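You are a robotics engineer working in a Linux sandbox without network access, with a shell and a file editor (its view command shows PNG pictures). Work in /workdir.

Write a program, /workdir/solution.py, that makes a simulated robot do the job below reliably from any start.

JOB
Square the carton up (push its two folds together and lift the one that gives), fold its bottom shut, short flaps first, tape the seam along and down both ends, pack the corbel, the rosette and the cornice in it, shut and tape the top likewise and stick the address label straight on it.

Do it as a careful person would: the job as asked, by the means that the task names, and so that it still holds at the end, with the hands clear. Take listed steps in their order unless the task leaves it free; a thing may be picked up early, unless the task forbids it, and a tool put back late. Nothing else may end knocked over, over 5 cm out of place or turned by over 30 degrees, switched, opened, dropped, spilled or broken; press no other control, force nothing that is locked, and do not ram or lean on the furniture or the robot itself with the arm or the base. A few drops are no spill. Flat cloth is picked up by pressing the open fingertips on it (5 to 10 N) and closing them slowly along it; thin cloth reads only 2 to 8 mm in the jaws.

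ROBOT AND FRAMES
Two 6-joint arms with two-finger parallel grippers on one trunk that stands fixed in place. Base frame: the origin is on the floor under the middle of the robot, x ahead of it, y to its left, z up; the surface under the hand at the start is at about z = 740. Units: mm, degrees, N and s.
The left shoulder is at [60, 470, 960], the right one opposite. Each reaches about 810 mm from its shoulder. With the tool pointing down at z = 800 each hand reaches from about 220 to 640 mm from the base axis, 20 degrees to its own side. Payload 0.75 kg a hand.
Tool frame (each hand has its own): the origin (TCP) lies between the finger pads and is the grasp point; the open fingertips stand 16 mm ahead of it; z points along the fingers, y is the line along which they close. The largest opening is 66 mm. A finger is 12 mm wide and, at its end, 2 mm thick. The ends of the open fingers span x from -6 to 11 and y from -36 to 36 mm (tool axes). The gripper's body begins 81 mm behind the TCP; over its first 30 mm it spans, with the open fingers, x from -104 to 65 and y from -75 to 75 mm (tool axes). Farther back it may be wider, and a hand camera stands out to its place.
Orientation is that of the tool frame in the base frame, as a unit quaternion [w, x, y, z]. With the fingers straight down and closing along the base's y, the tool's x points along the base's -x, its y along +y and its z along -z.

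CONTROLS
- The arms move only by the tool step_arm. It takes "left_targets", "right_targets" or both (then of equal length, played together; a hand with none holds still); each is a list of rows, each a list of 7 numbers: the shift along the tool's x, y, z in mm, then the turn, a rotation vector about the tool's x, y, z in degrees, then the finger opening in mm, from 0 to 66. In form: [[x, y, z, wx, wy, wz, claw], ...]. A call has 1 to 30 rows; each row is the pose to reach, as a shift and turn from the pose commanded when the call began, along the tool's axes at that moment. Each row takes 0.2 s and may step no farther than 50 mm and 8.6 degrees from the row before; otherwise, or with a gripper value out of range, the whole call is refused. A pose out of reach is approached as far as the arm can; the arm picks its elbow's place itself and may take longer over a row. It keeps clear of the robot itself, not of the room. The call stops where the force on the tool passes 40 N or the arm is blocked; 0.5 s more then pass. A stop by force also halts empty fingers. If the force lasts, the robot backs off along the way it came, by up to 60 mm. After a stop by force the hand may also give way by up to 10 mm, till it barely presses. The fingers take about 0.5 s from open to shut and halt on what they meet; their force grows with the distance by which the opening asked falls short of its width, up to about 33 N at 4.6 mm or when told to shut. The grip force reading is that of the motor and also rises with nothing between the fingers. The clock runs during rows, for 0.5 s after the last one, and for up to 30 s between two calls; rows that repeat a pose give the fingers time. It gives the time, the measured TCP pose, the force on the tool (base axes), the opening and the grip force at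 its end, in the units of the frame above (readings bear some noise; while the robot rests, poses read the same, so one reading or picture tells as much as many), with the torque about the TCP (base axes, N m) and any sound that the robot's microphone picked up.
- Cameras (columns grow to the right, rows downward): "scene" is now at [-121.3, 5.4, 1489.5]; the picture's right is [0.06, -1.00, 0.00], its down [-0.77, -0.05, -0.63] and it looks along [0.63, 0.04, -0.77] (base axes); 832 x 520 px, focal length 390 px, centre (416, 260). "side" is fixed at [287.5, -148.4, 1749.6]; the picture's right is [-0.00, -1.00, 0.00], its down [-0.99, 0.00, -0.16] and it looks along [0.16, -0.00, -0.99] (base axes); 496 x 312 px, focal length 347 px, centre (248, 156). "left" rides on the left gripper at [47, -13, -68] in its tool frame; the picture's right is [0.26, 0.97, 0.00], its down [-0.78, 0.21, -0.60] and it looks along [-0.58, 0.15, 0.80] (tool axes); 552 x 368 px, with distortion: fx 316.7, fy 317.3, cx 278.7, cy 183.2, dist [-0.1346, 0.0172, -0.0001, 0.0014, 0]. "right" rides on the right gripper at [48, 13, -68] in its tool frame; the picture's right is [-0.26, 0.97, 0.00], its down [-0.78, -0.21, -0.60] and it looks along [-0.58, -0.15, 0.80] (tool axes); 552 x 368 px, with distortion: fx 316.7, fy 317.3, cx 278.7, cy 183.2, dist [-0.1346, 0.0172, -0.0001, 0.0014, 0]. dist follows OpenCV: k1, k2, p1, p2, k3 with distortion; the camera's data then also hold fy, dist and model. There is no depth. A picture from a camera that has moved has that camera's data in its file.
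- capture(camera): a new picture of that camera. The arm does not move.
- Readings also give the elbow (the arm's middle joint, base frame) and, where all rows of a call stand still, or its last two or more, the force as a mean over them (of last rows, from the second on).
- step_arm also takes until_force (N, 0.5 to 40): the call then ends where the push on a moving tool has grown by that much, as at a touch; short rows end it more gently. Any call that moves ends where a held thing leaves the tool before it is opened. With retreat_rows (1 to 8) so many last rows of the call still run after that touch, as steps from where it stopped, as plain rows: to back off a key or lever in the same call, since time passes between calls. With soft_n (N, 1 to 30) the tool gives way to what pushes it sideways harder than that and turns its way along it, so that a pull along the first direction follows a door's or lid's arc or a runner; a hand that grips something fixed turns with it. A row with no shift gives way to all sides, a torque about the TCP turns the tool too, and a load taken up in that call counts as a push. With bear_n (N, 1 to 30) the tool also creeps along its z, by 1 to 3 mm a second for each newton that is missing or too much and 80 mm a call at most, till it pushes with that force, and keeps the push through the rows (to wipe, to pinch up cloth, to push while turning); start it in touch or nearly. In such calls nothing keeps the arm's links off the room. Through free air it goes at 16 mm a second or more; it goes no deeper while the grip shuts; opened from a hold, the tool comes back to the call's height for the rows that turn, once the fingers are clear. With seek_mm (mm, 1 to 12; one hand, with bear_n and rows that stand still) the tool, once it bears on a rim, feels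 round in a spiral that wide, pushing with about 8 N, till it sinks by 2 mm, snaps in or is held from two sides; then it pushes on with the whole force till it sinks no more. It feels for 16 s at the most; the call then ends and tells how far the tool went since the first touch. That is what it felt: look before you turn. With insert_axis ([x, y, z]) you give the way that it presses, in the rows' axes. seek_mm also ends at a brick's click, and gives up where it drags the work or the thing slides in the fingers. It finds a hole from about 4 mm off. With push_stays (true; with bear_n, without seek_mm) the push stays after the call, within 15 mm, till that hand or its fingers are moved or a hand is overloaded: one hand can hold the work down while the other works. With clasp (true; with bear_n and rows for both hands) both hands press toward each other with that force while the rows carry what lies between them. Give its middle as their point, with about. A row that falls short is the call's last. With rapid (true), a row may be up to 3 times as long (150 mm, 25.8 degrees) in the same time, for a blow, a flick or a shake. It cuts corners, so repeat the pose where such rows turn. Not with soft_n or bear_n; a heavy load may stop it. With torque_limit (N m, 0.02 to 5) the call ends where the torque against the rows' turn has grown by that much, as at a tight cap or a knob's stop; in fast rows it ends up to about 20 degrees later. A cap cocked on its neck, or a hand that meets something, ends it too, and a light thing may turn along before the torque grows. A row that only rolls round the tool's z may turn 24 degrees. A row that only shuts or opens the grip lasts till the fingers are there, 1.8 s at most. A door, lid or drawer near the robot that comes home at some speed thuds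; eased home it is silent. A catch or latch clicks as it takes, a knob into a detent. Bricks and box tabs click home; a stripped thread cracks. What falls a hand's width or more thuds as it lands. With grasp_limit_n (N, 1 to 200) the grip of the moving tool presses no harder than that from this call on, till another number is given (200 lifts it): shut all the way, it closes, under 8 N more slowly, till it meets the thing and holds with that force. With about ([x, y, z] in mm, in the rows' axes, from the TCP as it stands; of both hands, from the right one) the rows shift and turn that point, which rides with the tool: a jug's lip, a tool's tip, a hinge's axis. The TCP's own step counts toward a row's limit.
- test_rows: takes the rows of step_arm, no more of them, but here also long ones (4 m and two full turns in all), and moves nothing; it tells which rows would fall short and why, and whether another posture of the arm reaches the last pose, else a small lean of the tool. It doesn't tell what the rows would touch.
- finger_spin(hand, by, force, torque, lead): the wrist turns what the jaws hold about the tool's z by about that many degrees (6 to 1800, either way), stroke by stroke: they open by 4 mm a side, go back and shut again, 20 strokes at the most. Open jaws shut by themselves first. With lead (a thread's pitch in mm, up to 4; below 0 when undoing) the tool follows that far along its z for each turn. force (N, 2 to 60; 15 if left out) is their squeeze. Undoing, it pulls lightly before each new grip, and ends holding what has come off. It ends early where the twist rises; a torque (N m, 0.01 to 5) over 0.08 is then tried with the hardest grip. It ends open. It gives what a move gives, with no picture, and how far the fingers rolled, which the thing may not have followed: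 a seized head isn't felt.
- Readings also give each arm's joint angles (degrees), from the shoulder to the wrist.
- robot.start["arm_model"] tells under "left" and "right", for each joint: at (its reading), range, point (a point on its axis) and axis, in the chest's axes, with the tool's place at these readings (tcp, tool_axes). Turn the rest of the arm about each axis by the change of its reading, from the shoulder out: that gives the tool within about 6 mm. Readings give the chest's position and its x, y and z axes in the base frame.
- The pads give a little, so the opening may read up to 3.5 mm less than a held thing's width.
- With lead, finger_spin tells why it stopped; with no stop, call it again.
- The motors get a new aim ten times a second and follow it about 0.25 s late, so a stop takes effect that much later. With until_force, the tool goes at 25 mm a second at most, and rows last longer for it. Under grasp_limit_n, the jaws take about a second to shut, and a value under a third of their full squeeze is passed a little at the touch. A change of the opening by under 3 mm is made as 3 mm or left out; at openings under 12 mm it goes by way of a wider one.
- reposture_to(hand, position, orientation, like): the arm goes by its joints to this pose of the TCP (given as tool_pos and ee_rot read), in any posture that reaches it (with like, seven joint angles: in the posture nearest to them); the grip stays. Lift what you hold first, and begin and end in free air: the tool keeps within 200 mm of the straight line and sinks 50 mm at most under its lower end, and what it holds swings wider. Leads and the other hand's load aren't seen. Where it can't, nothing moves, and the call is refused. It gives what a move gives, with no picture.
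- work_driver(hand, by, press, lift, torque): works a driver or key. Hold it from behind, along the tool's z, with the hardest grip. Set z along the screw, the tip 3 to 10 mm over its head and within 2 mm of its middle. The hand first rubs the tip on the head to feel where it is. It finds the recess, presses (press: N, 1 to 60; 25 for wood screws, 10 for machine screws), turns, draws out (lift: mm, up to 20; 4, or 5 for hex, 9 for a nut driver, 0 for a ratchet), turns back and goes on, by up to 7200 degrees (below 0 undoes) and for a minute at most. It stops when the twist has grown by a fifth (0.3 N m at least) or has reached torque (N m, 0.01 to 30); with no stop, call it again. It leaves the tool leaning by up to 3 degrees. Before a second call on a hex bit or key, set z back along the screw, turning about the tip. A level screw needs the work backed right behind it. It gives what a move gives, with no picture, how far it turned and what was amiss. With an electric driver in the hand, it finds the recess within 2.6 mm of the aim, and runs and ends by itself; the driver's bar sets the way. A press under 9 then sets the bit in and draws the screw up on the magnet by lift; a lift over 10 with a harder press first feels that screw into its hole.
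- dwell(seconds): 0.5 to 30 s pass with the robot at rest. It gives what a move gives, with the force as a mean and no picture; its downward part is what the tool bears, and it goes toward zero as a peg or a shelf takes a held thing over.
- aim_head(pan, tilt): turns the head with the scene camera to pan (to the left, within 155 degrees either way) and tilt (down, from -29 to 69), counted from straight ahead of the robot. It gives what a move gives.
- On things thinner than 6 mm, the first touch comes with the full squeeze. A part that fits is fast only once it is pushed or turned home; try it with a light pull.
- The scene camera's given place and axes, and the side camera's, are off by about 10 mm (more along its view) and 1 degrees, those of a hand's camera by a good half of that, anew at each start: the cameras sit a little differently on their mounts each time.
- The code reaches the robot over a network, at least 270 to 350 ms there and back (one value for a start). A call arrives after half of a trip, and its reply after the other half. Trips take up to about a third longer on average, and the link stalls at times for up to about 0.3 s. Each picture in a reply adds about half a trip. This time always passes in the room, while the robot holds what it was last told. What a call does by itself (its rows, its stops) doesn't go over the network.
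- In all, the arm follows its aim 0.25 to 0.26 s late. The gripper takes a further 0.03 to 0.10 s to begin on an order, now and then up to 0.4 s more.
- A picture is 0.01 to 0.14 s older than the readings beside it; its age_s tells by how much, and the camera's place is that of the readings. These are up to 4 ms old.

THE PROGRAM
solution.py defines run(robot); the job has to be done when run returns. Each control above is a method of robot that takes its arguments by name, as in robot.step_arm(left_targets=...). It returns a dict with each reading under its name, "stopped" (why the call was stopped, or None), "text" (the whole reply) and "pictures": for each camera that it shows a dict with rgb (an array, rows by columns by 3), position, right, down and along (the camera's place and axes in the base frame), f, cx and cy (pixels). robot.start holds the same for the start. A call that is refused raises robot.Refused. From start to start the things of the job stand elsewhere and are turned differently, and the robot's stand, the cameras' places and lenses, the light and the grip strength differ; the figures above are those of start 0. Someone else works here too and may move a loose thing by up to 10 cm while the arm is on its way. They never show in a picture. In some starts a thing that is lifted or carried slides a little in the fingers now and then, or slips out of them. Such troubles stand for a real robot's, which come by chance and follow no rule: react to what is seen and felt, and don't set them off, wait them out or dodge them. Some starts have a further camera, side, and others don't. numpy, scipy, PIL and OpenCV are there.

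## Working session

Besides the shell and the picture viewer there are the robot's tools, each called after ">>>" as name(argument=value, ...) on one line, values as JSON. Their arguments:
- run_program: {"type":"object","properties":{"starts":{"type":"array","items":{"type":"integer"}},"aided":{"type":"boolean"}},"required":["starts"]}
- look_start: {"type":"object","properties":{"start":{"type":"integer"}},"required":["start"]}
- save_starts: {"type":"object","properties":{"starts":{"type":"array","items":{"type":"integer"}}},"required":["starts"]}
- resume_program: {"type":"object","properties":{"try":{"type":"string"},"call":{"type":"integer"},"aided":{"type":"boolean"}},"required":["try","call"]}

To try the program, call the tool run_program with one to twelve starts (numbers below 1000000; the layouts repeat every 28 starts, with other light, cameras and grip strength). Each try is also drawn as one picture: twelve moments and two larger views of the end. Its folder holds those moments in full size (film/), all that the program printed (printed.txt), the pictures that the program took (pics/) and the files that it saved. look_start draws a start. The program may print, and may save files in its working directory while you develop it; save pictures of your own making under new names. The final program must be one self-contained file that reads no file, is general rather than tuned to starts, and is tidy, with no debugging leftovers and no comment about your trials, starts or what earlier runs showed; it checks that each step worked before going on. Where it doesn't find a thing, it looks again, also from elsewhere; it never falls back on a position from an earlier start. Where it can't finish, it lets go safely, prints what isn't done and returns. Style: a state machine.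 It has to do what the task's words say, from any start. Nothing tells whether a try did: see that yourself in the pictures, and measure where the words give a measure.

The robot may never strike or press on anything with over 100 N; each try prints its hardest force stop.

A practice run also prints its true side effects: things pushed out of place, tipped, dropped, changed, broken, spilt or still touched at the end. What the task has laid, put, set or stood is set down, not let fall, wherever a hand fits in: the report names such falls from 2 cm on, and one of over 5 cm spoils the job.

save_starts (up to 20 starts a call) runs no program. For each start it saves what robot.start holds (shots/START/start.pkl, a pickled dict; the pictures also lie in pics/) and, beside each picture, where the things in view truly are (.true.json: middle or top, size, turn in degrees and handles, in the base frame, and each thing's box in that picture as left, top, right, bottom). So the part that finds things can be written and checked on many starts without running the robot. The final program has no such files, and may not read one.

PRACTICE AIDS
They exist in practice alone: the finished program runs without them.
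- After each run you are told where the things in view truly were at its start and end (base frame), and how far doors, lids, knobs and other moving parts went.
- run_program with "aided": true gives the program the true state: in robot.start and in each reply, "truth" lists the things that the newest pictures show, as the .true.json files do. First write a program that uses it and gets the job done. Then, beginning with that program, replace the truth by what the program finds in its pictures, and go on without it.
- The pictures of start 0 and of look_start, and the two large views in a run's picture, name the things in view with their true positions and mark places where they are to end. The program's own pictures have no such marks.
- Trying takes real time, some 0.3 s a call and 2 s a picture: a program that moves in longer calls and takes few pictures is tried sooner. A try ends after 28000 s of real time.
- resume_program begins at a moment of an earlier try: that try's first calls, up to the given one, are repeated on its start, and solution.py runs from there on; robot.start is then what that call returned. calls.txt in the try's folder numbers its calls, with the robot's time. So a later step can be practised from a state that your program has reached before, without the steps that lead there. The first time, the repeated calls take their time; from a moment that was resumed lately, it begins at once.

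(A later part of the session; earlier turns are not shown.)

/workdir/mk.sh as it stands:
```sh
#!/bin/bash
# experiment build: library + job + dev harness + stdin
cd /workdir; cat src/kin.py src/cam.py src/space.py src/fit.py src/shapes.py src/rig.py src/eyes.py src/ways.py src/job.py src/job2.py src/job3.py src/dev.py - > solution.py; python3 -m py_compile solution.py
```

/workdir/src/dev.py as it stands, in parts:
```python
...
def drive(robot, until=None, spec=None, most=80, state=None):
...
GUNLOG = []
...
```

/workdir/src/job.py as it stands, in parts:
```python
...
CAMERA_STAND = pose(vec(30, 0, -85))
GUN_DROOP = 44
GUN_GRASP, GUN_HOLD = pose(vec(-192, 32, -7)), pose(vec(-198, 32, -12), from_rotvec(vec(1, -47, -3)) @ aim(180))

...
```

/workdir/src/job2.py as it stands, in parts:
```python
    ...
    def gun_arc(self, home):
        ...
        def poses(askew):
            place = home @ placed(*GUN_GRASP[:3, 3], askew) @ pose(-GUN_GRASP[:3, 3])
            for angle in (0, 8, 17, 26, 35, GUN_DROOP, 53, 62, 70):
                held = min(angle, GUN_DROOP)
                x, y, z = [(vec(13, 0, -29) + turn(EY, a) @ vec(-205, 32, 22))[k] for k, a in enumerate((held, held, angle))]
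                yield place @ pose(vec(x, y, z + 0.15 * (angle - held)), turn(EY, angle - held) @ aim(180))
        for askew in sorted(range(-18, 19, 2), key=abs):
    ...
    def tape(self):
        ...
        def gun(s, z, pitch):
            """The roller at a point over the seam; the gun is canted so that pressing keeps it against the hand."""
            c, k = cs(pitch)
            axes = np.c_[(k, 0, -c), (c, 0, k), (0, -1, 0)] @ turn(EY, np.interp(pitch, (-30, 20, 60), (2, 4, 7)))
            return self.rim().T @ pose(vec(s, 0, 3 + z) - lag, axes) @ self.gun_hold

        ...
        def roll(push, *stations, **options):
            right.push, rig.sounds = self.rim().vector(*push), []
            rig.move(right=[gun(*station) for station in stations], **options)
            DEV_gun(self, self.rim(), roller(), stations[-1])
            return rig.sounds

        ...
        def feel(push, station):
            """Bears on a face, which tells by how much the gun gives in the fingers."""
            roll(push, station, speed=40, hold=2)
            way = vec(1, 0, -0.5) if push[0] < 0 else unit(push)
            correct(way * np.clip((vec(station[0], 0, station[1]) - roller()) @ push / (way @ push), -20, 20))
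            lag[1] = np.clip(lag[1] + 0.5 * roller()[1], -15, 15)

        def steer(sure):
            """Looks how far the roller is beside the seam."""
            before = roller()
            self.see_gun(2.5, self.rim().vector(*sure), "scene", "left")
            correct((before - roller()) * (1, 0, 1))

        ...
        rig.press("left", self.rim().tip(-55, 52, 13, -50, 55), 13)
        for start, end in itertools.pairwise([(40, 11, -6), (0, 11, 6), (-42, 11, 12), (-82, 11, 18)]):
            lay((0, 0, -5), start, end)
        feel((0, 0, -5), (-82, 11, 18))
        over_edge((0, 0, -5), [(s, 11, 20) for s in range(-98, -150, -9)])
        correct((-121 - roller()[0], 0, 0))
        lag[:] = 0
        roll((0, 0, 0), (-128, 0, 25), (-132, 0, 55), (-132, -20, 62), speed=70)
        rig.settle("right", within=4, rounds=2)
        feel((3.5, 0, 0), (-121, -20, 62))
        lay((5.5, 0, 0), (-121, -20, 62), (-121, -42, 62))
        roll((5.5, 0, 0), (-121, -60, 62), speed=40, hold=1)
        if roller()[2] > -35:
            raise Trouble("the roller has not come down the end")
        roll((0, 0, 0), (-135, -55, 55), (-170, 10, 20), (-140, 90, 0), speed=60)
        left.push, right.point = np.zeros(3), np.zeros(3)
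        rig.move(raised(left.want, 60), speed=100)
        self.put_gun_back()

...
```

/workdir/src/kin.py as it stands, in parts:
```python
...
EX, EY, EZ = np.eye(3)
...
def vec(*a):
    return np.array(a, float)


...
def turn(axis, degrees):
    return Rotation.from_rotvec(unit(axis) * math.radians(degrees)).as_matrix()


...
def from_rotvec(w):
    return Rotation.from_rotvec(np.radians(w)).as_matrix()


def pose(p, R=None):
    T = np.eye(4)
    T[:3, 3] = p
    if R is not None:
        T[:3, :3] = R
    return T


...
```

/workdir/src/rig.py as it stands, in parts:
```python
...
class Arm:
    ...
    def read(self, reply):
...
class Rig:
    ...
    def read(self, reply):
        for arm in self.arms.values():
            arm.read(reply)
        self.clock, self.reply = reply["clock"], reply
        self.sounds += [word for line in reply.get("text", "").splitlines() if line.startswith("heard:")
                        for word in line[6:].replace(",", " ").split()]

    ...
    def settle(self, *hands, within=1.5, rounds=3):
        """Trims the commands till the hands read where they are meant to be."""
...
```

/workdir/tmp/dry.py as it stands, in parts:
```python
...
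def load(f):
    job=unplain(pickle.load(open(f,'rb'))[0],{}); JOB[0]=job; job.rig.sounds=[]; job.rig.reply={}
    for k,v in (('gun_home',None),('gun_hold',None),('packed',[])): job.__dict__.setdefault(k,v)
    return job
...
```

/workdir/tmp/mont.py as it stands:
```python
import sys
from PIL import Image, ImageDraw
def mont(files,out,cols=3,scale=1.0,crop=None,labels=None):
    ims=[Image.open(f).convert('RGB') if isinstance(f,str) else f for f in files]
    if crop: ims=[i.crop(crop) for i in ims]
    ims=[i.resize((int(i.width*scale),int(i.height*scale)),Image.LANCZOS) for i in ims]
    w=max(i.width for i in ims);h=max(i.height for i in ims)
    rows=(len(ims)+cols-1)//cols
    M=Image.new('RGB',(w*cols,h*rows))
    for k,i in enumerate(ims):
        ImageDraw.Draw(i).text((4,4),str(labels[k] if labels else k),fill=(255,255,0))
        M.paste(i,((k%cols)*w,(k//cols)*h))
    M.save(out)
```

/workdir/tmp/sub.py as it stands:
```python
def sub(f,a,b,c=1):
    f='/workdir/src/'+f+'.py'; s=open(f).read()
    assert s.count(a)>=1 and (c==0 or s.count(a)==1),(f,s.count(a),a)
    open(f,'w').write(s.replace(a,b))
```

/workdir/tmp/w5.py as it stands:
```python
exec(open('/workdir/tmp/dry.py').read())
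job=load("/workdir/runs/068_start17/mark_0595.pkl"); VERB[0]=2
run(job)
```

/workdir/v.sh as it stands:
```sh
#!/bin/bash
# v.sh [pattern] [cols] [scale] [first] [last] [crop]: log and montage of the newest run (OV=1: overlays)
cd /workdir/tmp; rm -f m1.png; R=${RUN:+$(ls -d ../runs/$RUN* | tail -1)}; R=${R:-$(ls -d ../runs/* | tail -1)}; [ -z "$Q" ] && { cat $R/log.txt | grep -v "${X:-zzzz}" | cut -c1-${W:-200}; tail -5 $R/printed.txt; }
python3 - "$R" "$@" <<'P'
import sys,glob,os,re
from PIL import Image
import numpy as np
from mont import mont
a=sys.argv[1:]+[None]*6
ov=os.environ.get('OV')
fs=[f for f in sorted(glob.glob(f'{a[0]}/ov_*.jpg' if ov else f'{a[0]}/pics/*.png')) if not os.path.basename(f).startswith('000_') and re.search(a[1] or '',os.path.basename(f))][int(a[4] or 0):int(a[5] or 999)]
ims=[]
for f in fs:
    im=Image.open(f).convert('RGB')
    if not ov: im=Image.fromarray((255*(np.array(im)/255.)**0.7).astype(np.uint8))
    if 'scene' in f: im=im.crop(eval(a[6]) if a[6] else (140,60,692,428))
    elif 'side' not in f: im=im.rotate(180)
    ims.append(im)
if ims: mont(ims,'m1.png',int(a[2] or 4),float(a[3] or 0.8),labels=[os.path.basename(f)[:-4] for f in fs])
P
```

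```bash
cd /workdir && ls runs/041*/ | head -20; cat runs/041*/log.txt runs/041*/printed.txt 2>/dev/null | cut -c1-220 | tail -32; grep -n "heard" runs/041*/calls.txt | tail
```

```text
calls.txt
film
film.png
jlog.pkl
log.txt
mark_taped.pkl
pics
printed.txt
solution.py
[ 379.5 -129.5  740. ] -42.0
    239 heard: rip, rip, rip, rip
#240 top: c[433, -74, 864] y138.0 t90 L=88? B=92 R=88 b[94 91 90 90 ] t[0? -0 -1 2 ]  | l e[-2 -2  5] F[-6  6 36] r e[ -5  -1 -11] F[  0 -10   1]
   roller [-86.1  -4.6 185.7] read [-94.5  -3.6 177.2] psi 38 axis [-0.03, -1.0, 0.02] slip [-3.8 -0.8  0.6] op 22.6 M [0.03, -0.43, 0.2]
#242 off: c[433, -74, 864] y138.0 t90 L=88? B=92 R=88 b[94 91 90 90 ] t[0? -0 -1 2 ]  | l e[-2 -2  5] F[-6  6 37] r e[ -7  -2 -10] F[  2 -14  -7]
   roller [-141.9   -5.1  175.3] read [-136.7   -3.3  172.9] psi 44 axis [-0.05, -1.0, 0.0] slip [-0.1 -1.2 -2.4] op 21.6 M [0.06, 0.51, 0.2]
#244 by: c[433, -74, 864] y138.0 t90 L=88? B=92 R=88 b[94 91 90 90 ] t[0? -0 -1 2 ]  | l e[-2 -3  5] F[-5  4 37] r e[-4 -1  1] F[  2 -14  -6]
   roller [-142.    -4.1  167.1] read [-136.9   -1.9  165.5] psi 52 axis [-0.03, -1.0, -0.02] slip [ 0.4 -1.  -1.8] op 21.6 M [0.01, 0.54, 0.24]
    245 heard: rip
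#246 wall: c[433, -74, 864] y138.0 t90 L=88? B=92 R=88 b[94 91 90 90 ] t[0? -0 -1 2 ]  | l e[-2 -3  5] F[-4  4 36] r e[13 -9 -3] F[-5 21 -4]
   roller [-121.7   -2.7  157.4] read [-103.1   -2.5  170.2] psi 50 axis [-0.06, -1.0, -0.02] slip [ 5.1 -0.6 -5.5] op 22.9 M [-0.09, 1.07, -0.07]
    247 heard: rip
#248 down: c[433, -74, 864] y138.0 t90 L=88? B=92 R=88 b[94 91 90 90 ] t[0? -0 -1 2 ]  | l e[-2 -3  5] F[-5  5 36] r e[ 15 -10   2] F[-5  3 -1]
   roller [-122.    -2.9  140.4] read [-101.7   -2.5  155.1] psi 49 axis [-0.06, -1.0, -0.02] slip [ 5.7 -0.6 -5.8] op 22.9 M [-0.14, 0.96, -0.32]
    249 heard: rip
#250 down: c[433, -74, 864] y138.0 t90 L=88? B=92 R=88 b[94 91 90 90 ] t[0? -0 -1 2 ]  | l e[-2 -3  5] F[-3  3 36] r e[ 15 -11   2] F[-4  4  0]
   roller [-122.4   -2.3  118.8] read [-101.2   -3.   133.8] psi 48 axis [-0.08, -1.0, -0.03] slip [ 5.  -0.7 -6.7] op 22.9 M [-0.1, 1.1, -0.31]
#252 down: c[433, -74, 864] y138.0 t90 L=88? B=92 R=88 b[94 91 90 90 ] t[0? -0 -1 2 ]  | l e[-2 -3  5] F[-3  5 37] r e[ 15 -11   1] F[-5  4  0]
   roller [-122.    -2.2  102.4] read [-100.8   -2.5  116.6] psi 49 axis [-0.06, -1.0, -0.02] slip [ 5.6 -0.4 -5.6] op 22.9 M [-0.12, 0.97, -0.27]
    254 heard: snap
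#255 up: c[433, -74, 864] y138.0 t90 L=88? B=92 R=88 b[94 91 90 90 ] t[0? -0 -1 2 ]  | l e[-2 -3  5] F[-3  3 37] r e[-5  0  0] F[-1  4 -8]
   roller [-189.2    1.   185.4] read [-177.1   -2.8  184. ] psi 15 axis [0.03, -1.0, -0.02] slip [ 3.8  1.4 -1.5] op 22.1 M [-0.02, 0.01, -0.15]
#257 cut: c[433, -74, 864] y138.0 t90 L=88? B=92 R=88 b[94 91 90 90 ] t[0? -0 -1 2 ]  | l e[-2 -3  5] F[-1  3 37] r e[-5 -2  2] F[ 2  3 -8]
   roller [-150.4   -4.1  288.3] read [-144.6   -4.6  286.8] psi -3 axis [0.04, -1.0, -0.02] slip [3.4 0.9 0.2] op 21.6 M [0.21, 0.08, 0.02]
#261 away: c[433, -74, 864] y138.0 t90 L=88? B=92 R=88 b[94 91 90 90 ] t[0? -0 -1 2 ]  | l e[-2 -3  5] F[-2  2 37] r e[-1  1  0] F[12  2  4]
   roller [ 93.3   5.7 283.9] read [ 98.4  -0.5 285. ] psi -22 axis [-0.05, -1.0, -0.0] slip [-0.6  1.3 -3. ] op 21.6 M [-0.11, -0.07, 0.07]
MARK taped call 262
```

```bash
cd /workdir && grep -E "want" runs/069_start17/log.txt runs/070_start17/log.txt runs/071_start17/log.txt -h | cut -c1-110 | tail -52; Q=1 ./v.sh scene 3 1.3 -9 -3 "(200,150,520,390)"
```

```text
   611 want(0) true(154 -22 15) read(157 -15 10) psi-26 hold(-202 35 -19)(8 -41 -8) est(5 -42 -8) rip snap c(3
   614 want(121 -27 -30) true(123 -5 -28) read(122 -2 -31) psi-29 hold(-200 35 -19)(6 -42 -9) est(5 -42 -8) ri
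   616 want(121 -27 -30) true(124 -6 -28) read(120 -2 -30) psi-29 hold(-200 36 -19)(7 -42 -10) est(5 -42 -8)  
   618 want(121 -3 -30) true(117 -5 3) read(117 -1 -3) psi-31 hold(-200 37 -20)(7 -42 -9) est(5 -42 -8) rip c(
   620 want(121 8 -32) true(94 0 15) read(92 2 13) psi-35 hold(-201 34 -19)(7 -42 -9) est(5 -42 -8)  c(327 -19
   622 want(90 8 -28) true(91 -2 10) read(89 2 7) psi-28 hold(-201 35 -20)(7 -42 -9) est(5 -42 -8)  c(327 -197
   624 want(82 11 -24) true(78 -14 10) read(86 -8 1) psi-26 hold(-201 34 -20)(5 -41 -5) est(5 -42 -8) rip c(32
   626 want(80 11 -24) true(65 -20 10) read(85 -8 1) psi-31 hold(-202 33 -20)(5 -38 -1) est(5 -42 -8) rip c(32
   628 want(45 11 -19) true(26 -20 12) read(49 -7 2) psi-26 hold(-202 33 -20)(5 -38 0) est(5 -42 -8)  c(327 -1
   630 want(80 11 -24) true(54 -22 10) read(75 -11 -1) psi-33 hold(-202 33 -21)(3 -38 0) est(5 -42 -8)  c(327 
   632 want(45 11 -19) true(24 -26 11) read(49 -10 1) psi-27 hold(-202 34 -20)(5 -37 0) est(5 -42 -8)  c(327 -
   634 want(80 11 -24) true(48 -30 12) read(72 -12 -5) psi-35 hold(-202 33 -20)(3 -36 2) est(5 -42 -8)  c(327 
   636 want(45 11 -19) true(23 -31 12) read(51 -10 -3) psi-28 hold(-202 32 -20)(1 -34 3) est(5 -42 -8)  c(327 
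   611 want(0) true(152 -11 18) read(145 -12 13) psi-27 hold(-202 32 -14)(4 -41 -4) est(5 -41 -7) rip snap c(3
   617 want(121 -27 -30) true(123 10 -28) read(111 0 -30) psi-30 hold(-201 34 -14)(3 -44 -6) est(5 -41 -7)  c(
   619 want(121 -27 -30) true(121 11 -26) read(113 -2 -28) psi-27 hold(-202 34 -15)(3 -45 -9) est(5 -41 -7) ri
   621 want(121 -3 -30) true(117 13 3) read(109 0 0) psi-28 hold(-201 35 -15)(2 -45 -9) est(5 -41 -7) rip c(32
   623 want(121 8 -32) true(102 15 16) read(91 0 17) psi-31 hold(-201 33 -14)(2 -46 -9) est(5 -41 -7)  c(327 -
   625 want(92 8 -28) true(99 13 10) read(90 0 8) psi-26 hold(-201 34 -15)(3 -45 -9) est(5 -41 -7)  c(327 -197
   627 want(92 20 0) true(105 7 28) read(89 -1 22) psi2 hold(-201 34 -15)(3 -44 -8) est(5 -41 -7)  c(327 -197 
   629 want(90 11 0) true(104 2 13) read(91 -8 6) psi2 hold(-201 34 -15)(1 -44 -7) est(5 -41 -7)  c(327 -197 7
   633 want(85 11 0) true(91 -6 10) read(87 1 7) psi-3 hold(-201 35 -15)(6 -43 -8) est(1 -44 -9) rip c(327 -19
   635 want(40 11 -6) true(50 -31 10) read(44 -2 7) psi-9 hold(-202 39 -15)(22 -39 -13) est(1 -44 -9) rip c(32
   646 want(0 11 6) true(-5 -5 10) read(-1 0 7) psi2 hold(-200 32 -15)(1 -43 -4) est(2 -44 -8) rip rip c(327 -
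   649 want(-45 11 12) true(-44 -5 10) read(-42 3 7) psi9 hold(-200 31 -14)(2 -42 -5) est(2 -45 -8) rip c(327 
   652 want(-90 11 18) true(-97 -7 10) read(-87 2 6) psi14 hold(-199 32 -14)(2 -42 -5) est(2 -46 -10) rip c(32
   655 want(-122 11 40) true(-143 -15 4) read(-129 -1 3) psi33 hold(-197 31 -15)(3 -41 -5) est(2 -46 -10)  c(3
   657 want(-138 -20 56) true(-156 -12 -22) read(-141 5 -20) psi50 hold(-197 31 -15)(3 -40 -5) est(2 -46 -10) 
   660 want(-121 -20 56) true(-120 -14 -22) read(-102 5 -17) psi52 hold(-197 31 -15)(3 -40 -4) est(2 -46 -10) 
   662 want(-138 -32 56) true(-159 -12 -36) read(-141 3 -32) psi49 hold(-196 31 -15)(2 -41 -4) est(2 -46 -10) 
   664 want(-121 -32 56) true(-120 -11 -35) read(-102 5 -29) psi52 hold(-197 31 -15)(3 -40 -4) est(2 -46 -10) 
   614 want(121 -27 -30) true(122 5 -26) read(113 -2 -29) psi-31 hold(-201 35 -15)(6 -44 -7) est(5 -41 -8)  c(
   618 want(121 -27 -30) true(122 4 -30) read(113 1 -28) psi-27 hold(-201 35 -15)(4 -45 -11) est(5 -44 -8) rip
   620 want(121 -3 -30) true(122 5 -9) read(113 1 -6) psi-27 hold(-201 35 -15)(4 -46 -11) est(5 -44 -8) rip c(
   622 want(121 8 -32) true(96 8 13) read(87 4 17) psi-33 hold(-201 34 -15)(5 -46 -10) est(5 -44 -8) rip c(327
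   624 want(92 8 -28) true(97 3 9) read(91 2 11) psi-27 hold(-202 35 -16)(5 -45 -10) est(5 -44 -8)  c(327 -197
   626 want(92 20 0) true(96 -5 27) read(90 3 23) psi2 hold(-201 35 -16)(7 -43 -11) est(5 -44 -8)  c(327 -197 
   628 want(90 11 0) true(97 -12 11) read(91 -7 7) psi2 hold(-201 34 -16)(5 -43 -10) est(5 -44 -8)  c(327 -197
   632 want(85 11 0) true(91 -5 11) read(93 2 9) psi1 hold(-200 35 -15)(4 -42 -8) est(4 -43 -8) rip c(327 -197
   634 want(40 11 -6) true(40 -4 10) read(45 0 7) psi-7 hold(-201 32 -14)(-3 -41 -4) est(4 -43 -8) rip c(327 -
   643 want(0 11 6) true(7 -9 11) read(1 0 4) psi4 hold(-200 32 -15)(5 -38 -7) est(5 -40 -9) rip c(327 -197 79
   646 want(-45 11 12) true(-47 -8 11) read(-44 1 3) psi8 hold(-199 32 -15)(6 -38 -7) est(6 -41 -12)  c(327 -1
   649 want(-90 11 18) true(-108 -9 10) read(-95 0 2) psi11 hold(-198 31 -14)(4 -38 -7) est(9 -43 -14) snap c(
   651 want(-115 11 40) true(-141 -10 5) read(-124 3 1) psi32 hold(-197 31 -14)(3 -37 -6) est(9 -43 -14)  c(32
   653 want(-132 -20 56) true(-159 -12 -26) read(-136 5 -20) psi47 hold(-197 31 -15)(5 -36 -5) est(9 -43 -14) 
   657 want(-121 -20 56) true(-123 -12 -24) read(-105 3 -19) psi49 hold(-197 31 -15)(5 -36 -5) est(1 -38 -12) 
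   659 want(-121 -20 56) true(-122 -19 -33) read(-101 3 -16) psi43 hold(-196 30 -14)(1 -31 3) est(1 -38 -12)  
   661 want(-121 -44 56) true(-122 -21 -34) read(-101 13 -16) psi46 hold(-197 31 -14)(0 -28 3) est(1 -38 -12) 
   663 want(-121 -20 56) true(-123 -24 -32) read(-97 5 -13) psi42 hold(-196 30 -14)(0 -29 4) est(1 -38 -12)  c
   665 want(-121 -44 56) true(-122 -23 -34) read(-96 14 -14) psi45 hold(-196 31 -14)(-3 -26 4) est(1 -38 -12) 
   667 want(-121 -20 56) true(-125 -36 -32) read(-84 5 -6) psi39 hold(-196 31 -14)(-4 -23 8) est(1 -38 -12)  c
   669 want(-121 -44 56) true(-125 -38 -34) read(-84 16 -9) psi42 hold(-196 31 -14)(-8 -19 8) est(1 -38 -12)  
```

```bash
cd /workdir && python3 - <<'E'
import pickle,glob
for f in sorted(glob.glob('runs/073_start17/eye_*.pkl')):
    r=pickle.load(open(f,'rb'))[0][3]['rig'][3]['right'][3]
    print(f[-8:], r['opening'], r['squeeze'], r['force'], r['moment'])
E
sed -n 1,12p runs/073_start17/calls.txt | cut -c1-200; grep -n "squeeze\|grasp_force" runs/04[01]*/log.txt runs/03[4-9]*/log.txt | head -5; grep -n -B2 -A12 "def grab\|droop" tmp/run039.py | head -60
```

```text
0598.pkl 65.9 0.1 [1.5 0.  3.4] [-0.1   0.24  0.04]
0608.pkl 19.2 32.9 [ 1.9 -0.3  0.2] [-0.1   0.06  0.21]
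0609.pkl 19.2 32.9 [ 1.9 -0.3  0.2] [-0.1   0.06  0.21]
0614.pkl 19.2 33.0 [16.8 -1.9 -5.4] [-0.35 -0.29  0.37]
0615.pkl 19.2 33.0 [16.8 -1.9 -5.4] [-0.35 -0.29  0.37]
0628.pkl 19.5 32.5 [-0.1 -1.1  3. ] [-0.14  0.39  0.1 ]
0629.pkl 19.5 32.5 [-0.1 -1.1  3. ] [-0.14  0.39  0.1 ]
1 3.9 s step_arm
2 7.5 s step_arm
3 9.1 s aim_head
4 9.4 s capture
5 17.2 s step_arm
6 18.5 s step_arm
7 18.9 s capture
8 24.7 s step_arm
9 28.1 s step_arm
10 29.5 s step_arm
11 29.9 s capture
12 34.1 s step_arm
runs/035_start15/log.txt:25:right_grasp_force: 33.4
```

View /workdir/tmp/m1.png

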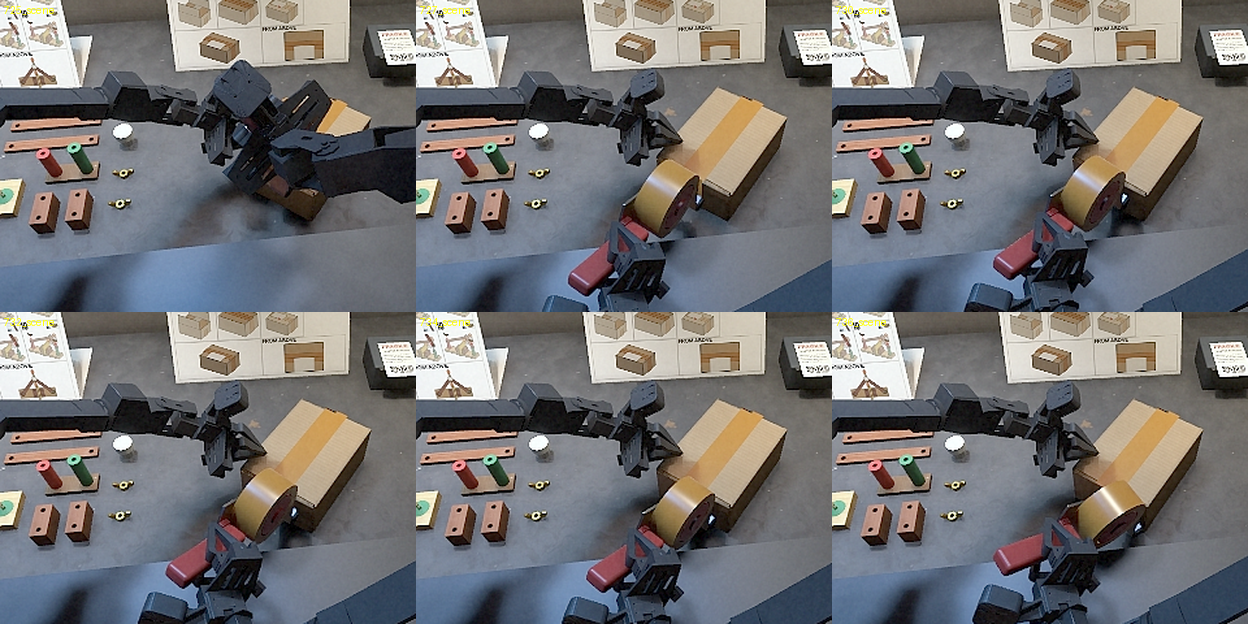

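```bash
cd /workdir && grep -n -i "192\|droop\|hold" tmp/run039.py | head -20; grep -h "hold\|slip" runs/039*/log.txt | head -12 | cut -c1-200; grep -n "192" runs/034*/solution.py | tail -3 | cut -c1-220
```

```text
8:    def hold(a,up): c,s=cs(a); return kp(76.5*c,76.5*s,-10+up,a,0,-90)
11:    rig.go(right=[shifted(R.want,vec(0,0,12)),hold(-90,12)],speed=60); rig.move(right=hold(-90,-1),speed=30); show(rig,'placed')
19:    L.push=vec(0,0,-10); rig.move(L.want,hold=2); show(rig,'press')
28:    R.push=vec(0,0,-8); rig.move(right=R.want,hold=2)
29:    L.push=vec(0,0,0); rig.move(ll(15,18),speed=60); rig.go(ll(0,15),grips={'left':56}); L.push=vec(0,0,-10); rig.move(ll(0,3),speed=30,hold=1)
36:    T=Gw@pose(vec(-192,32,-5),aim(180,0,0))
54:    R.push=kv(-5,0,0); rig.move(right=gp(121,Z-35,-32),speed=30,hold=2); show(rig,'touch',('scene',)); gun()
57:    R.push=kv(0,0,-6); rig.move(right=gp(103,Z+13,-25),speed=60,hold=1); show(rig,'land',('scene',)); gun()
61:    rig.go([ll(50,25),side(18)],grips={'left':0}); L.push=vec(0,0,-12); rig.move(side(0),speed=30,hold=1); show(rig,'side',('left','scene'))
66:    R.push=kv(5,0,0); rig.move(right=gp(-121,Z-10,49),speed=60,hold=1); show(rig,'wall',('scene',)); gun()
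510:    G=pose(vec(-192,32,-5),aim(180,0,0))
```

```bash
cd /workdir && sed -n 33,50p tmp/run039.py | cut -c1-260; grep -h "roller" runs/039*/log.txt | head -4 | cut -c1-200; sed -n 505,530p runs/034*/solution.py | cut -c1-200; cat runs/034*/log.txt | tail -12 | cut -c1-220
```

```text
    if not dry: K,h=stood2(rig); say(K[:3,3],h)
    mark(rig,'shut',K=K,h=h)
    t=rig.robot.truth['red tape gun']; Gw=pose(t['centre'],turn(EZ,t['yaw']))@pose(vec(140.5,-49.5,0))
    T=Gw@pose(vec(-192,32,-5),aim(180,0,0))
    G=[pose(vec(-197,33,-11),turn(EY,-48)@aim(180,0,0))]
    def gun(take=False):
        if dry: return
        Gw,e=gun_true(rig,R.at@inv(G[0])); g=inv(Gw)@R.at; k=inv(K)@Gw
        say('   roller',k[:3,3],'psi',round(math.degrees(math.atan2(k[0,0],-k[2,0]))),'axis',k[:3,2].round(2).tolist(),'G',g[:3,3],'slip',rotvec(G[0][:3,:3].T@g[:3,:3]),'op',R.opening,'M',(K[:3,:3].T@R.moment).round(2).tolist())
        if take: G[0]=g
    rig.go(right=rig.by_joints('right',shifted(T,vec(0,0,110))),grips={'right':56}); show(rig,'above',('right',))
    rig.go(right=T,speed=80); rig.fingers('right',0); R.load=3.0
    rig.go(right=shifted(T,vec(0,0,200)),speed=80); show(rig,'high',('right','scene',)); gun(True)
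    Z=175
    def gp(s,z,psi,n=0):
        c,sn=cs(psi); a=vec(sn,0,-c); b=vec(c,0,sn)
        return K@pose(vec(s,n,z),np.c_[a,b,np.cross(a,b)])@G[0]
    rig.go(right=rig.by_joints('right',gp(150,Z+30,-30),1)); show(rig,'ready',('right','left','scene')); gun(True)
def run(robot):
    rig,x=resume(robot,'033','shut'); L,R=rig.left,rig.right
    K,h=stood2(rig); say(K[:3,3],h)
    def gun(): t=rig.robot.truth['red tape gun']; say('  gun',t['centre'],t['yaw'],t['tilt'],t['handles'],t['foot_top_z'],'now' if t['n']==rig.robot.n else 'old','| tcp',R.at[:3,3],R.at[:3,0],R.force,
    t=rig.robot.truth['red tape gun']; Gw=pose(t['centre'],turn(EZ,t['yaw']))@pose(vec(140.5,-49.5,0))
    G=pose(vec(-192,32,-5),aim(180,0,0))
    T=Gw@G
    rig.go(right=rig.by_joints('right',shifted(T,vec(0,0,110))),grips={'right':56}); show(rig,'above',('right','scene')); gun()
    rig.go(right=T,speed=80); show(rig,'at',('right','scene')); gun()
    rig.fingers('right',0); show(rig,'gripped',('right','scene')); gun()
    R.load=3.0
    rig.go(right=shifted(T,vec(0,0,60)),speed=60); show(rig,'lifted',('right','scene')); gun()
    rig.go(right=shifted(T,vec(0,0,220)),speed=120); show(rig,'high',('scene',)); gun()
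    mark(rig,'lifted',K=K,h=h,G=G)
    def gp(s,z,psi,n=0):
        c,sn=cs(psi); a=vec(sn,0,-c); b=vec(c,0,sn)
        return K@pose(vec(s,n,z),np.c_[a,b,np.cross(a,b)])@G
    rig.go(right=rig.by_joints('right',gp(170,200,-25),-1)); show(rig,'ready',('right','left','scene')); gun()
    rig.go(right=gp(150,117,-25)); show(rig,'before',('right','left','scene')); gun()
    say(R.give)
    mark(rig,'before',K=K,h=h,G=G)
    221 right hand out of reach, approached as far as the arm can: row 19 (row 19: the arm can't take that pose from this posture; short by 15.0 mm and 4.0 degrees)
#224 ready: c[460, -63, 864] y113.0 t90 L=87? B=93 R=87 b[92 96 90 90 ] t[0? -0 2 -0 ]  | l e[1 3 0] F[-3  6 24] r e[0 0 0] F[ 6  0 -7]
  gun [542.0, -407.0, 993.0] 51.0 86 [[500.0, -461.0, 1060.0]] [853.0, 1133.0] now | tcp [ 528.4 -446.1 1037.2] [-0.2  0.9 -0.3] [ 6.   0.  -6.6] [-0.29, 0.39, -0.02] 21.6
#230 before: c[460, -63, 864] y113.0 t90 L=87? B=93 R=87 b[92 96 90 90 ] t[0? -0 2 -0 ]  | l e[1 2 0] F[-4  7 24] r e[ 1 -1 -1] F[  7   1 -11]
  gun [523.0, -306.0, 969.0] 45.0 133 [[463.0, -345.0, 1032.0]] [831.0, 1107.0] now | tcp [ 494.  -327.5 1016.3] [-0.2  0.4 -0.9] [  7.2   1.  -11.1] [-0.11, 0.03, 0.09] 21.6
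[[ 0.   0.1  0.   0.6]
 [ 1.9  0.6  0.5 -0.7]
 [ 1.   0.2  0.9 -0.2]
 [ 1.8  0.2 -0.1  0.6]
 [ 1.8  0.2  0.2  0.2]
 [ 0.   0.3  0.  -0.2]]
MARK before call 231
```

```bash
cd /workdir && python3 - <<'E'
import pickle,glob
for R in ('057','058','059','069','070','071','072'):
  o=[]
  for f in sorted(glob.glob(f'runs/{R}_start*/eye_*.pkl')):
    r=pickle.load(open(f,'rb'))[0][3]['rig'][3]['right'][3]
    if r['load']==3: o.append(r['opening'])
  print(R,o)
E
grep -h "hold(" runs/05[789]*/log.txt | cut -c1-120 | awk 'NR%6==1' | head; cat src/kin.py | sed -n 1,60p
```

```text
057 []
058 [21.8, 21.8]
059 [21.8, 21.8]
069 [20.2, 20.2]
070 [21.8, 21.8, 21.8, 21.8, 21.8, 21.8, 21.8, 21.8, 21.8]
071 [21.8, 21.8, 21.8, 21.8, 21.8, 21.8, 21.8, 21.8, 21.8, 21.8, 21.8]
072 [21.8, 21.8, 21.8, 21.8, 21.8, 21.8]
   281 want(121 -35 -32) true(124 3 -37) read(119 -2 -35) psi-30 hold(-198 33 -13)(3 -44 -7) op22.1 ['rip'] c(427 -83 86
   293 want(15 13 -15) true(126 -27 -15) read(89 -17 -12) psi6 hold(-200 33 -13)(4 -40 -17) op25.3 [] c(427 -83 864) y14
   313 want(-121 -5 56) true(-55 -4 26) read(-56 5 21) psi62 hold(-202 28 -15)(3 -40 -5) op21.8 [] c(350 -1 864) y149.0 
   285 want(121 -40 -32) true(126 11 -41) read(113 -3 -33) psi-27 hold(-199 34 -13)(3 -47 -10) op22.4 ['rip'] c(427 -83 
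   297 want(15 13 -15) true(14 3 11) read(21 -4 6) psi-17 hold(-200 31 -15)(0 -44 -1) op21.8 ['rip'] c(427 -83 864) y141
   318 want(-140 90 0) true(-139 -4 100) read(-135 3 97) psi-1 hold(-199 30 -14)(-2 -40 -2) op21.8 ['rip', 'snap'] c(431
import itertools
import math

import cv2
import numpy as np
from scipy.spatial.transform import Rotation

EX, EY, EZ = np.eye(3)
DOWN = np.diag([-1.0, 1.0, -1.0])
SIDE = {"left": 1.0, "right": -1.0}
UPPER, FORE, HAND = math.hypot(300.0, 60.0), 300.0, 199.7
CRANK = math.atan2(60.0, 300.0)
LIMITS = np.array([[-175, 175], [-104, 70], [2, 178], [-175, 175], [-105, 126], [-175, 175]], float)


def vec(*a):
    return np.array(a, float)


def unit(v):
    return np.asarray(v, float) / np.linalg.norm(v)


def turn(axis, degrees):
    return Rotation.from_rotvec(unit(axis) * math.radians(degrees)).as_matrix()


def rotvec(R):
    return np.degrees(Rotation.from_matrix(R).as_rotvec())


def from_rotvec(w):
    return Rotation.from_rotvec(np.radians(w)).as_matrix()


def pose(p, R=None):
    T = np.eye(4)
    T[:3, 3] = p
    if R is not None:
        T[:3, :3] = R
    return T


def inv(T):
    return pose(-T[:3, :3].T @ T[:3, 3], T[:3, :3].T)


def apply(T, p):
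    return np.asarray(p, float) @ T[:3, :3].T + T[:3, 3]


def shifted(T, d):
    return pose(T[:3, 3] + d, T[:3, :3])


def nudged(T, twist):
    """A pose shifted, and turned about its origin, along the base's axes."""
    return pose(T[:3, 3] + twist[:3], from_rotvec(twist[3:]) @ T[:3, :3])
```

```bash
cd /workdir && python3 - <<'E'
exec(open('tmp/sub.py').read())
sub('job','GUN_DROOP = 44','GUN_DROOP = 42')
sub('job','pose(vec(-192, 32, -7)), pose(vec(-198, 32, -12), from_rotvec(vec(1, -47, -3))','pose(vec(-192, 32, 1)), pose(vec(-195, 32, -3), from_rotvec(vec(1, -47, -3))')
sub('job2','(0, 8, 17, 26, 35, GUN_DROOP, 53, 62, 70)','(0, 8, 16, 25, 34, GUN_DROOP, 52, 61, 70)')
sub('job2','''                x, y, z = [(vec(13, 0, -29) + turn(EY, a) @ vec(-205, 32, 22))[k] for k, a in enumerate((held, held, angle))]
''','''                x, y, z = [(GUN_HEEL + turn(EY, a) @ (GUN_GRASP[:3, 3] - GUN_HEEL))[k] for k, a in enumerate((held, held, angle))]
''')
sub('job','GUN_DROOP = 42','GUN_DROOP, GUN_HEEL = 42, vec(13, 0, -29)')
sub('job2','(2, 4, 7)','(0, 2, 4)')
sub('job2','''        rig.settle("right", within=4, rounds=2)
        feel((3.5, 0, 0), (-121, -20, 62))
''','''        rig.settle("right", within=4, rounds=2)
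        steer(EX)
        roll((0, 0, 0), (-130, -20, 62), speed=70)
        feel((3.5, 0, 0), (-121, -20, 62))
''')
E
./mk.sh <<'E'
def run(robot):
    GUNLOG.append(1)
    drive(robot)
E
python3 tmp/w5.py | grep -E "!|TROU|==" | cut -c1-130
```

```text
   ! r 11 tip (420 -464 973) st503 q4 67 m4 other176 body142 tape_top:1916 tape:1732 take_gun:1662
   ! r 21 tip (517 -403 1056) st548 q4 73 m3 other162 body196 tape_top:1916 tape:1733
   ! l 12 tip (366 -60 870) st524 q4 17 m31 other87 body32 tape_top:1916 tape:1748
   ! r 21 tip (420 -464 973) st551 q4 108 m4 other123 body172 tape_top:1916 tape:1768 put_gun_back:1774
   ! r 11 tip (427 -462 884) st496 q4 61 m4 other259 body139 tape_top:1916 tape:1768 put_gun_back:1775
== tape_top 126s
```

>>> resume_program(try="runs/068_start17", call=595, aided=true)

```text
start 17: the program ran to its end; ended at 1242 s after 82 calls; force stops 0; side effects: carton taper is still touched; picture: runs/074_start17/film.png
truly, at the start (base frame, mm): carton middle [397.0, -106.0, 742.0], turned -80.0 degrees; corbel middle [592.0, 59.0, 765.0], turned -117.0 degrees; carton inside top [355.0, -113.0, 818.0], turned -80.0 degrees; rosette middle [294.0, 133.0, 751.0], turned -31.0 degrees; cornice middle [418.0, 132.0, 757.0], turned 150.0 degrees; address label middle [627.0, -389.0, 815.0], turned -93.0 degrees; carton back bottom flap middle [339.0, -269.0, 751.0], turned to 0.0 degrees (shut 90.0, open 0.0); carton back wall middle [424.0, -253.0, 751.0], turned to 178.0 degrees (shut 90.0, open 0.0); carton front bottom flap middle [312.0, -121.0, 742.0], turned to 0.0 degrees (shut 90.0, open 0.0); carton left bottom flap middle [310.0, -91.0, 748.0], turned to 0.0 degrees (shut 90.0, open 0.0); carton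 left wall middle [391.0, -76.0, 748.0], turned to 2.0 degrees (shut 90.0, open 0.0); carton back top flap middle [509.0, -238.0, 751.0], turned to 0.0 degrees (shut 90.0, open 0.0); carton front top flap middle [482.0, -90.0, 742.0], turned to 0.0 degrees (shut 90.0, open 0.0); carton left top flap middle [472.0, -61.0, 748.0], turned to 0.0 degrees (shut 90.0, open 0.0); brass wing nut middle [320.0, 228.0, 750.0], turned -90.0 degrees; red tape gun middle [404.0, -468.0, 769.0], turned 8.0 degrees
truly, at the end (base frame, mm): carton middle [327.0, -197.0, 790.0], turned 140.0 degrees; address label middle [627.0, -389.0, 815.0], turned -93.0 degrees; red tape gun middle [294.0, -80.0, 1074.0], turned 44.0 degrees; carton back top flap middle [397.0, -106.0, 838.0], turned to 90.3 degrees (shut 90.0, open 0.0); carton right top flap middle [323.0, -91.0, 829.0], turned to 98.0 degrees (shut 90.0, open 0.0); carton back wall middle [422.0, -77.0, 790.0], turned to 92.5 degrees (shut 90.0, open 0.0); carton right wall middle [293.0, -68.0, 790.0], turned to 87.5 degrees (shut 90.0, open 0.0); carton front top flap middle [352.0, -168.0, 838.0], turned to 90.2 degrees (shut 90.0, open 0.0); carton left top flap middle [426.0, -183.0, 834.0], turned to 90.0 degrees (shut 90.0, open 0.0); brass wing nut middle [390.0, 228.0, 750.0], turned -90.0 degrees; brass wing nut middle [320.0, 228.0, 750.0], turned -90.0 degrees; push knob middle [475.0, 230.0, 763.0], turned -90.0 degrees; green pillar middle [405.0, 300.0, 789.0], turned -90.0 degrees; cheek block middle [310.0, 298.0, 760.0], turned -90.0 degrees; carton leaflet middle [768.0, -81.0, 873.0], turned -92.0 degrees; red pillar middle [405.0, 360.0, 784.0], turned -90.0 degrees
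truly, parts that move: carton back bottom flap turns from 90 (shut) to 0 (open) degrees: 0 at the start, 0 to 0 on the way, 0 at the end; carton back wall turns from 90 (shut) to 0 (open) degrees: 178 at the start, 92.4 to 178 on the way, 92.5 at the end; carton front bottom flap turns from 90 (shut) to 0 (open) degrees: 0 at the start, 0 to 0 on the way, 0 at the end; carton left bottom flap turns from 90 (shut) to 0 (open) degrees: 0 at the start, 0 to 0 on the way, 0 at the end; carton left wall turns from 90 (shut) to 0 (open) degrees: 2 at the start, 2 to 87.6 on the way, 87.5 at the end; carton back top flap turns from 90 (shut) to 0 (open) degrees: 0 at the start, 0 to 90.3 on the way, 90.3 at the end; carton front top flap turns from 90 (shut) to 0 (open) degrees: 0 at the start, 0 to 90.3 on the way, 90.2 at the end; carton left top flap turns from 90 (shut) to 0 (open) degrees: 0 at the start, 0 to 90 on the way, 90 at the end
```

```bash
cd /workdir && grep -E "want|TROUBLE|STOP| gun " runs/074_start17/log.txt | cut -c1-125
```

```text
  598 r gun ok q0.67 n99 at(553 -472 769) h12 tw(2 3 0 0 0 0) err(1 -4 0) -1
  609 s gun ok q0.77 n54 at(470 -243 861) h150 tw(-18 -7 -4 -3 4 0) err(-3 0 1) -1
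  610 l gun ok q0.59 n41 at(465 -238 861) h148 tw(-6 4 -1 1 0 0) err(-8 5 1) -1
   613 want(121 -30 -30) true(122 2 -34) read(112 0 -32) psi-29 hold(-202 34 -4)(-1 -43 -2) est(0 -43 -1)  c(327 -197 790) y1
  614 s gun ok q0.78 n48 at(468 -214 805) h141 tw(1 1 0 -1 0 0) err(-2 0 -3) -2
  615 l gun ok q0.65 n57 at(468 -214 807) h141 tw(-2 0 4 0 0 -1) err(-2 0 -1) -2
   617 want(121 -30 -30) true(120 1 -33) read(115 -1 -32) psi-28 hold(-203 34 -3)(-2 -43 -4) est(-1 -42 -1) rip c(327 -197 79
   619 want(121 -6 -30) true(121 -1 -10) read(117 0 -8) psi-25 hold(-203 34 -5)(-1 -43 -6) est(-1 -42 -1) rip c(327 -197 790)
   621 want(121 7 -32) true(90 6 14) read(88 2 14) psi-32 hold(-203 33 -4)(-3 -43 -4) est(-1 -42 -1) rip c(327 -197 790) y140
   623 want(92 7 -28) true(88 4 10) read(90 2 8) psi-26 hold(-204 33 -4)(-1 -43 -3) est(-1 -42 -1)  c(327 -197 790) y140.0
   625 want(92 20 0) true(86 -3 26) read(88 3 24) psi2 hold(-203 34 -4)(-4 -41 -3) est(-1 -42 -1)  c(327 -197 790) y140.0
   627 want(90 11 0) true(85 -10 10) read(89 -4 8) psi2 hold(-202 34 -4)(-2 -41 -3) est(-1 -42 -1)  c(327 -197 790) y140.0
  628 s gun ok q0.65 n37 at(433 -199 853) h-155 tw(-7 -1 -1 -2 2 0) err(0 -1 0) -3
  629 l gun ok q0.61 n51 at(433 -198 853) h-153 tw(-2 2 0 0 -1 0) err(-1 0 0) -3
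   631 want(88 11 0) true(83 -6 10) read(91 0 10) psi2 hold(-202 34 -3)(-1 -39 -3) est(-1 -40 0) rip c(327 -197 790) y140.0
   633 want(40 11 -6) true(33 -2 10) read(42 0 10) psi-4 hold(-202 34 -4)(-2 -40 -2) est(-1 -40 0) rip c(327 -197 790) y140.0
   641 want(40 11 -6) true(33 -10 10) read(39 -3 10) psi-4 hold(-202 35 -4)(2 -39 -4) est(-1 -40 0)  c(327 -197 790) y140.0
   643 want(0 11 6) true(-5 -6 11) read(1 2 12) psi8 hold(-201 33 -4)(-1 -38 -3) est(-1 -40 0) rip rip c(327 -197 790) y140.0
   645 want(0 11 6) true(-5 -6 11) read(1 2 12) psi8 hold(-201 33 -4)(-1 -38 -3) est(-1 -40 0)  c(327 -197 790) y140.0
   647 want(-42 11 12) true(-43 -5 10) read(-38 3 10) psi15 hold(-200 31 -4)(-1 -38 -3) est(-1 -40 0) rip c(327 -197 790) y14
   649 want(-42 11 12) true(-42 -5 10) read(-38 4 10) psi15 hold(-201 31 -3)(-2 -38 -3) est(-1 -40 0)  c(327 -197 790) y140.0
   651 want(-82 11 18) true(-82 -8 10) read(-79 1 11) psi21 hold(-200 30 -3)(-1 -38 -3) est(-1 -40 0) rip c(327 -197 790) y14
   653 want(-82 11 18) true(-81 -8 10) read(-79 1 11) psi21 hold(-200 31 -3)(-2 -38 -3) est(-1 -40 0)  c(327 -197 790) y140.0
   655 want(-98 11 20) true(-99 -8 10) read(-94 1 11) psi23 hold(-199 31 -3)(-2 -38 -2) est(-1 -40 0) rip c(327 -197 790) y14
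   657 want(-107 11 20) true(-104 -8 10) read(-103 1 10) psi24 hold(-199 31 -3)(-2 -38 -4) est(-1 -40 0)  c(327 -197 790) y14
   659 want(-116 11 20) true(-124 -13 -1) read(-120 -5 -1) psi22 hold(-199 31 -3)(-3 -38 -3) est(-1 -40 0)  c(327 -197 790) y
   661 want(-132 -20 62) true(-140 -15 -25) read(-135 4 -22) psi63 hold(-197 31 -4)(0 -35 -3) est(-1 -40 0)  c(327 -197 790) 
  663 s gun ok q0.64 n56 at(268 -57 823) h-40 tw(-11 -7 -1 -2 1 -3) err(6 3 1) -3
  664 l gun ok q0.86 n17 at(268 -55 823) h-43 tw(-1 2 0 0 0 -3) err(5 5 1) -4
   666 want(-130 -20 62) true(-137 -3 -28) read(-133 3 -26) psi64 hold(-197 31 -4)(0 -36 -4) est(-2 -33 0)  c(327 -197 790) y
   668 want(-121 -20 62) true(-124 -3 -28) read(-119 3 -24) psi63 hold(-197 31 -3)(-1 -36 -3) est(-2 -33 0)  c(327 -197 790) 
   670 want(-121 -20 62) true(-124 -4 -31) read(-119 1 -24) psi62 hold(-198 31 -3)(0 -36 -2) est(-2 -33 0) rip c(327 -197 790
   672 want(-121 -42 62) true(-124 -7 -55) read(-119 -1 -46) psi61 hold(-197 31 -3)(0 -36 -1) est(-2 -33 0) rip snap rip c(32
   674 want(-121 -60 62) true(-124 -6 -72) read(-118 -1 -63) psi61 hold(-197 31 -3)(0 -36 -1) est(-2 -33 0) rip c(327 -197 79
   676 want(-140 90 0) true(-147 9 90) read(-140 1 94) psi1 hold(-202 31 -4)(-3 -39 -1) est(-2 -33 0) snap c(327 -197 790) y1
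TROUBLE Trouble('there is no free way for the right hand') tape_top:1916 tape:1768 put_gun_back:1774 transit:1151
```

```bash
cd /workdir && ls runs/074_start17/pics | tail -4; ls runs/074_start17/film; python3 - <<'E'
from PIL import Image
import glob, numpy as np
fs=sorted(glob.glob('/workdir/runs/074_start17/pics/*scene.png'))
ims=[Image.open(f).convert('RGB').crop((340,200,480,340)).resize((420,420),Image.LANCZOS) for f in (fs[-4],fs[-2],fs[-1])]
ims=[Image.fromarray((255*(np.array(i)/255.)**0.6).astype(np.uint8)) for i in ims]
W=Image.new('RGB',(1260,420))
for k,i in enumerate(ims): W.paste(i,(420*k,0))
W.save('/workdir/tmp/m1.png')
E
```

```text
742_scene.json
742_scene.png
744_scene.json
744_scene.png
00_1111s.png
01_1156s.png
02_1165s.png
03_1169s.png
04_1176s.png
05_1195s.png
06_1203s.png
07_1210s.png
08_1219s.png
09_1225s.png
10_1231s.png
11_1242s.png
```

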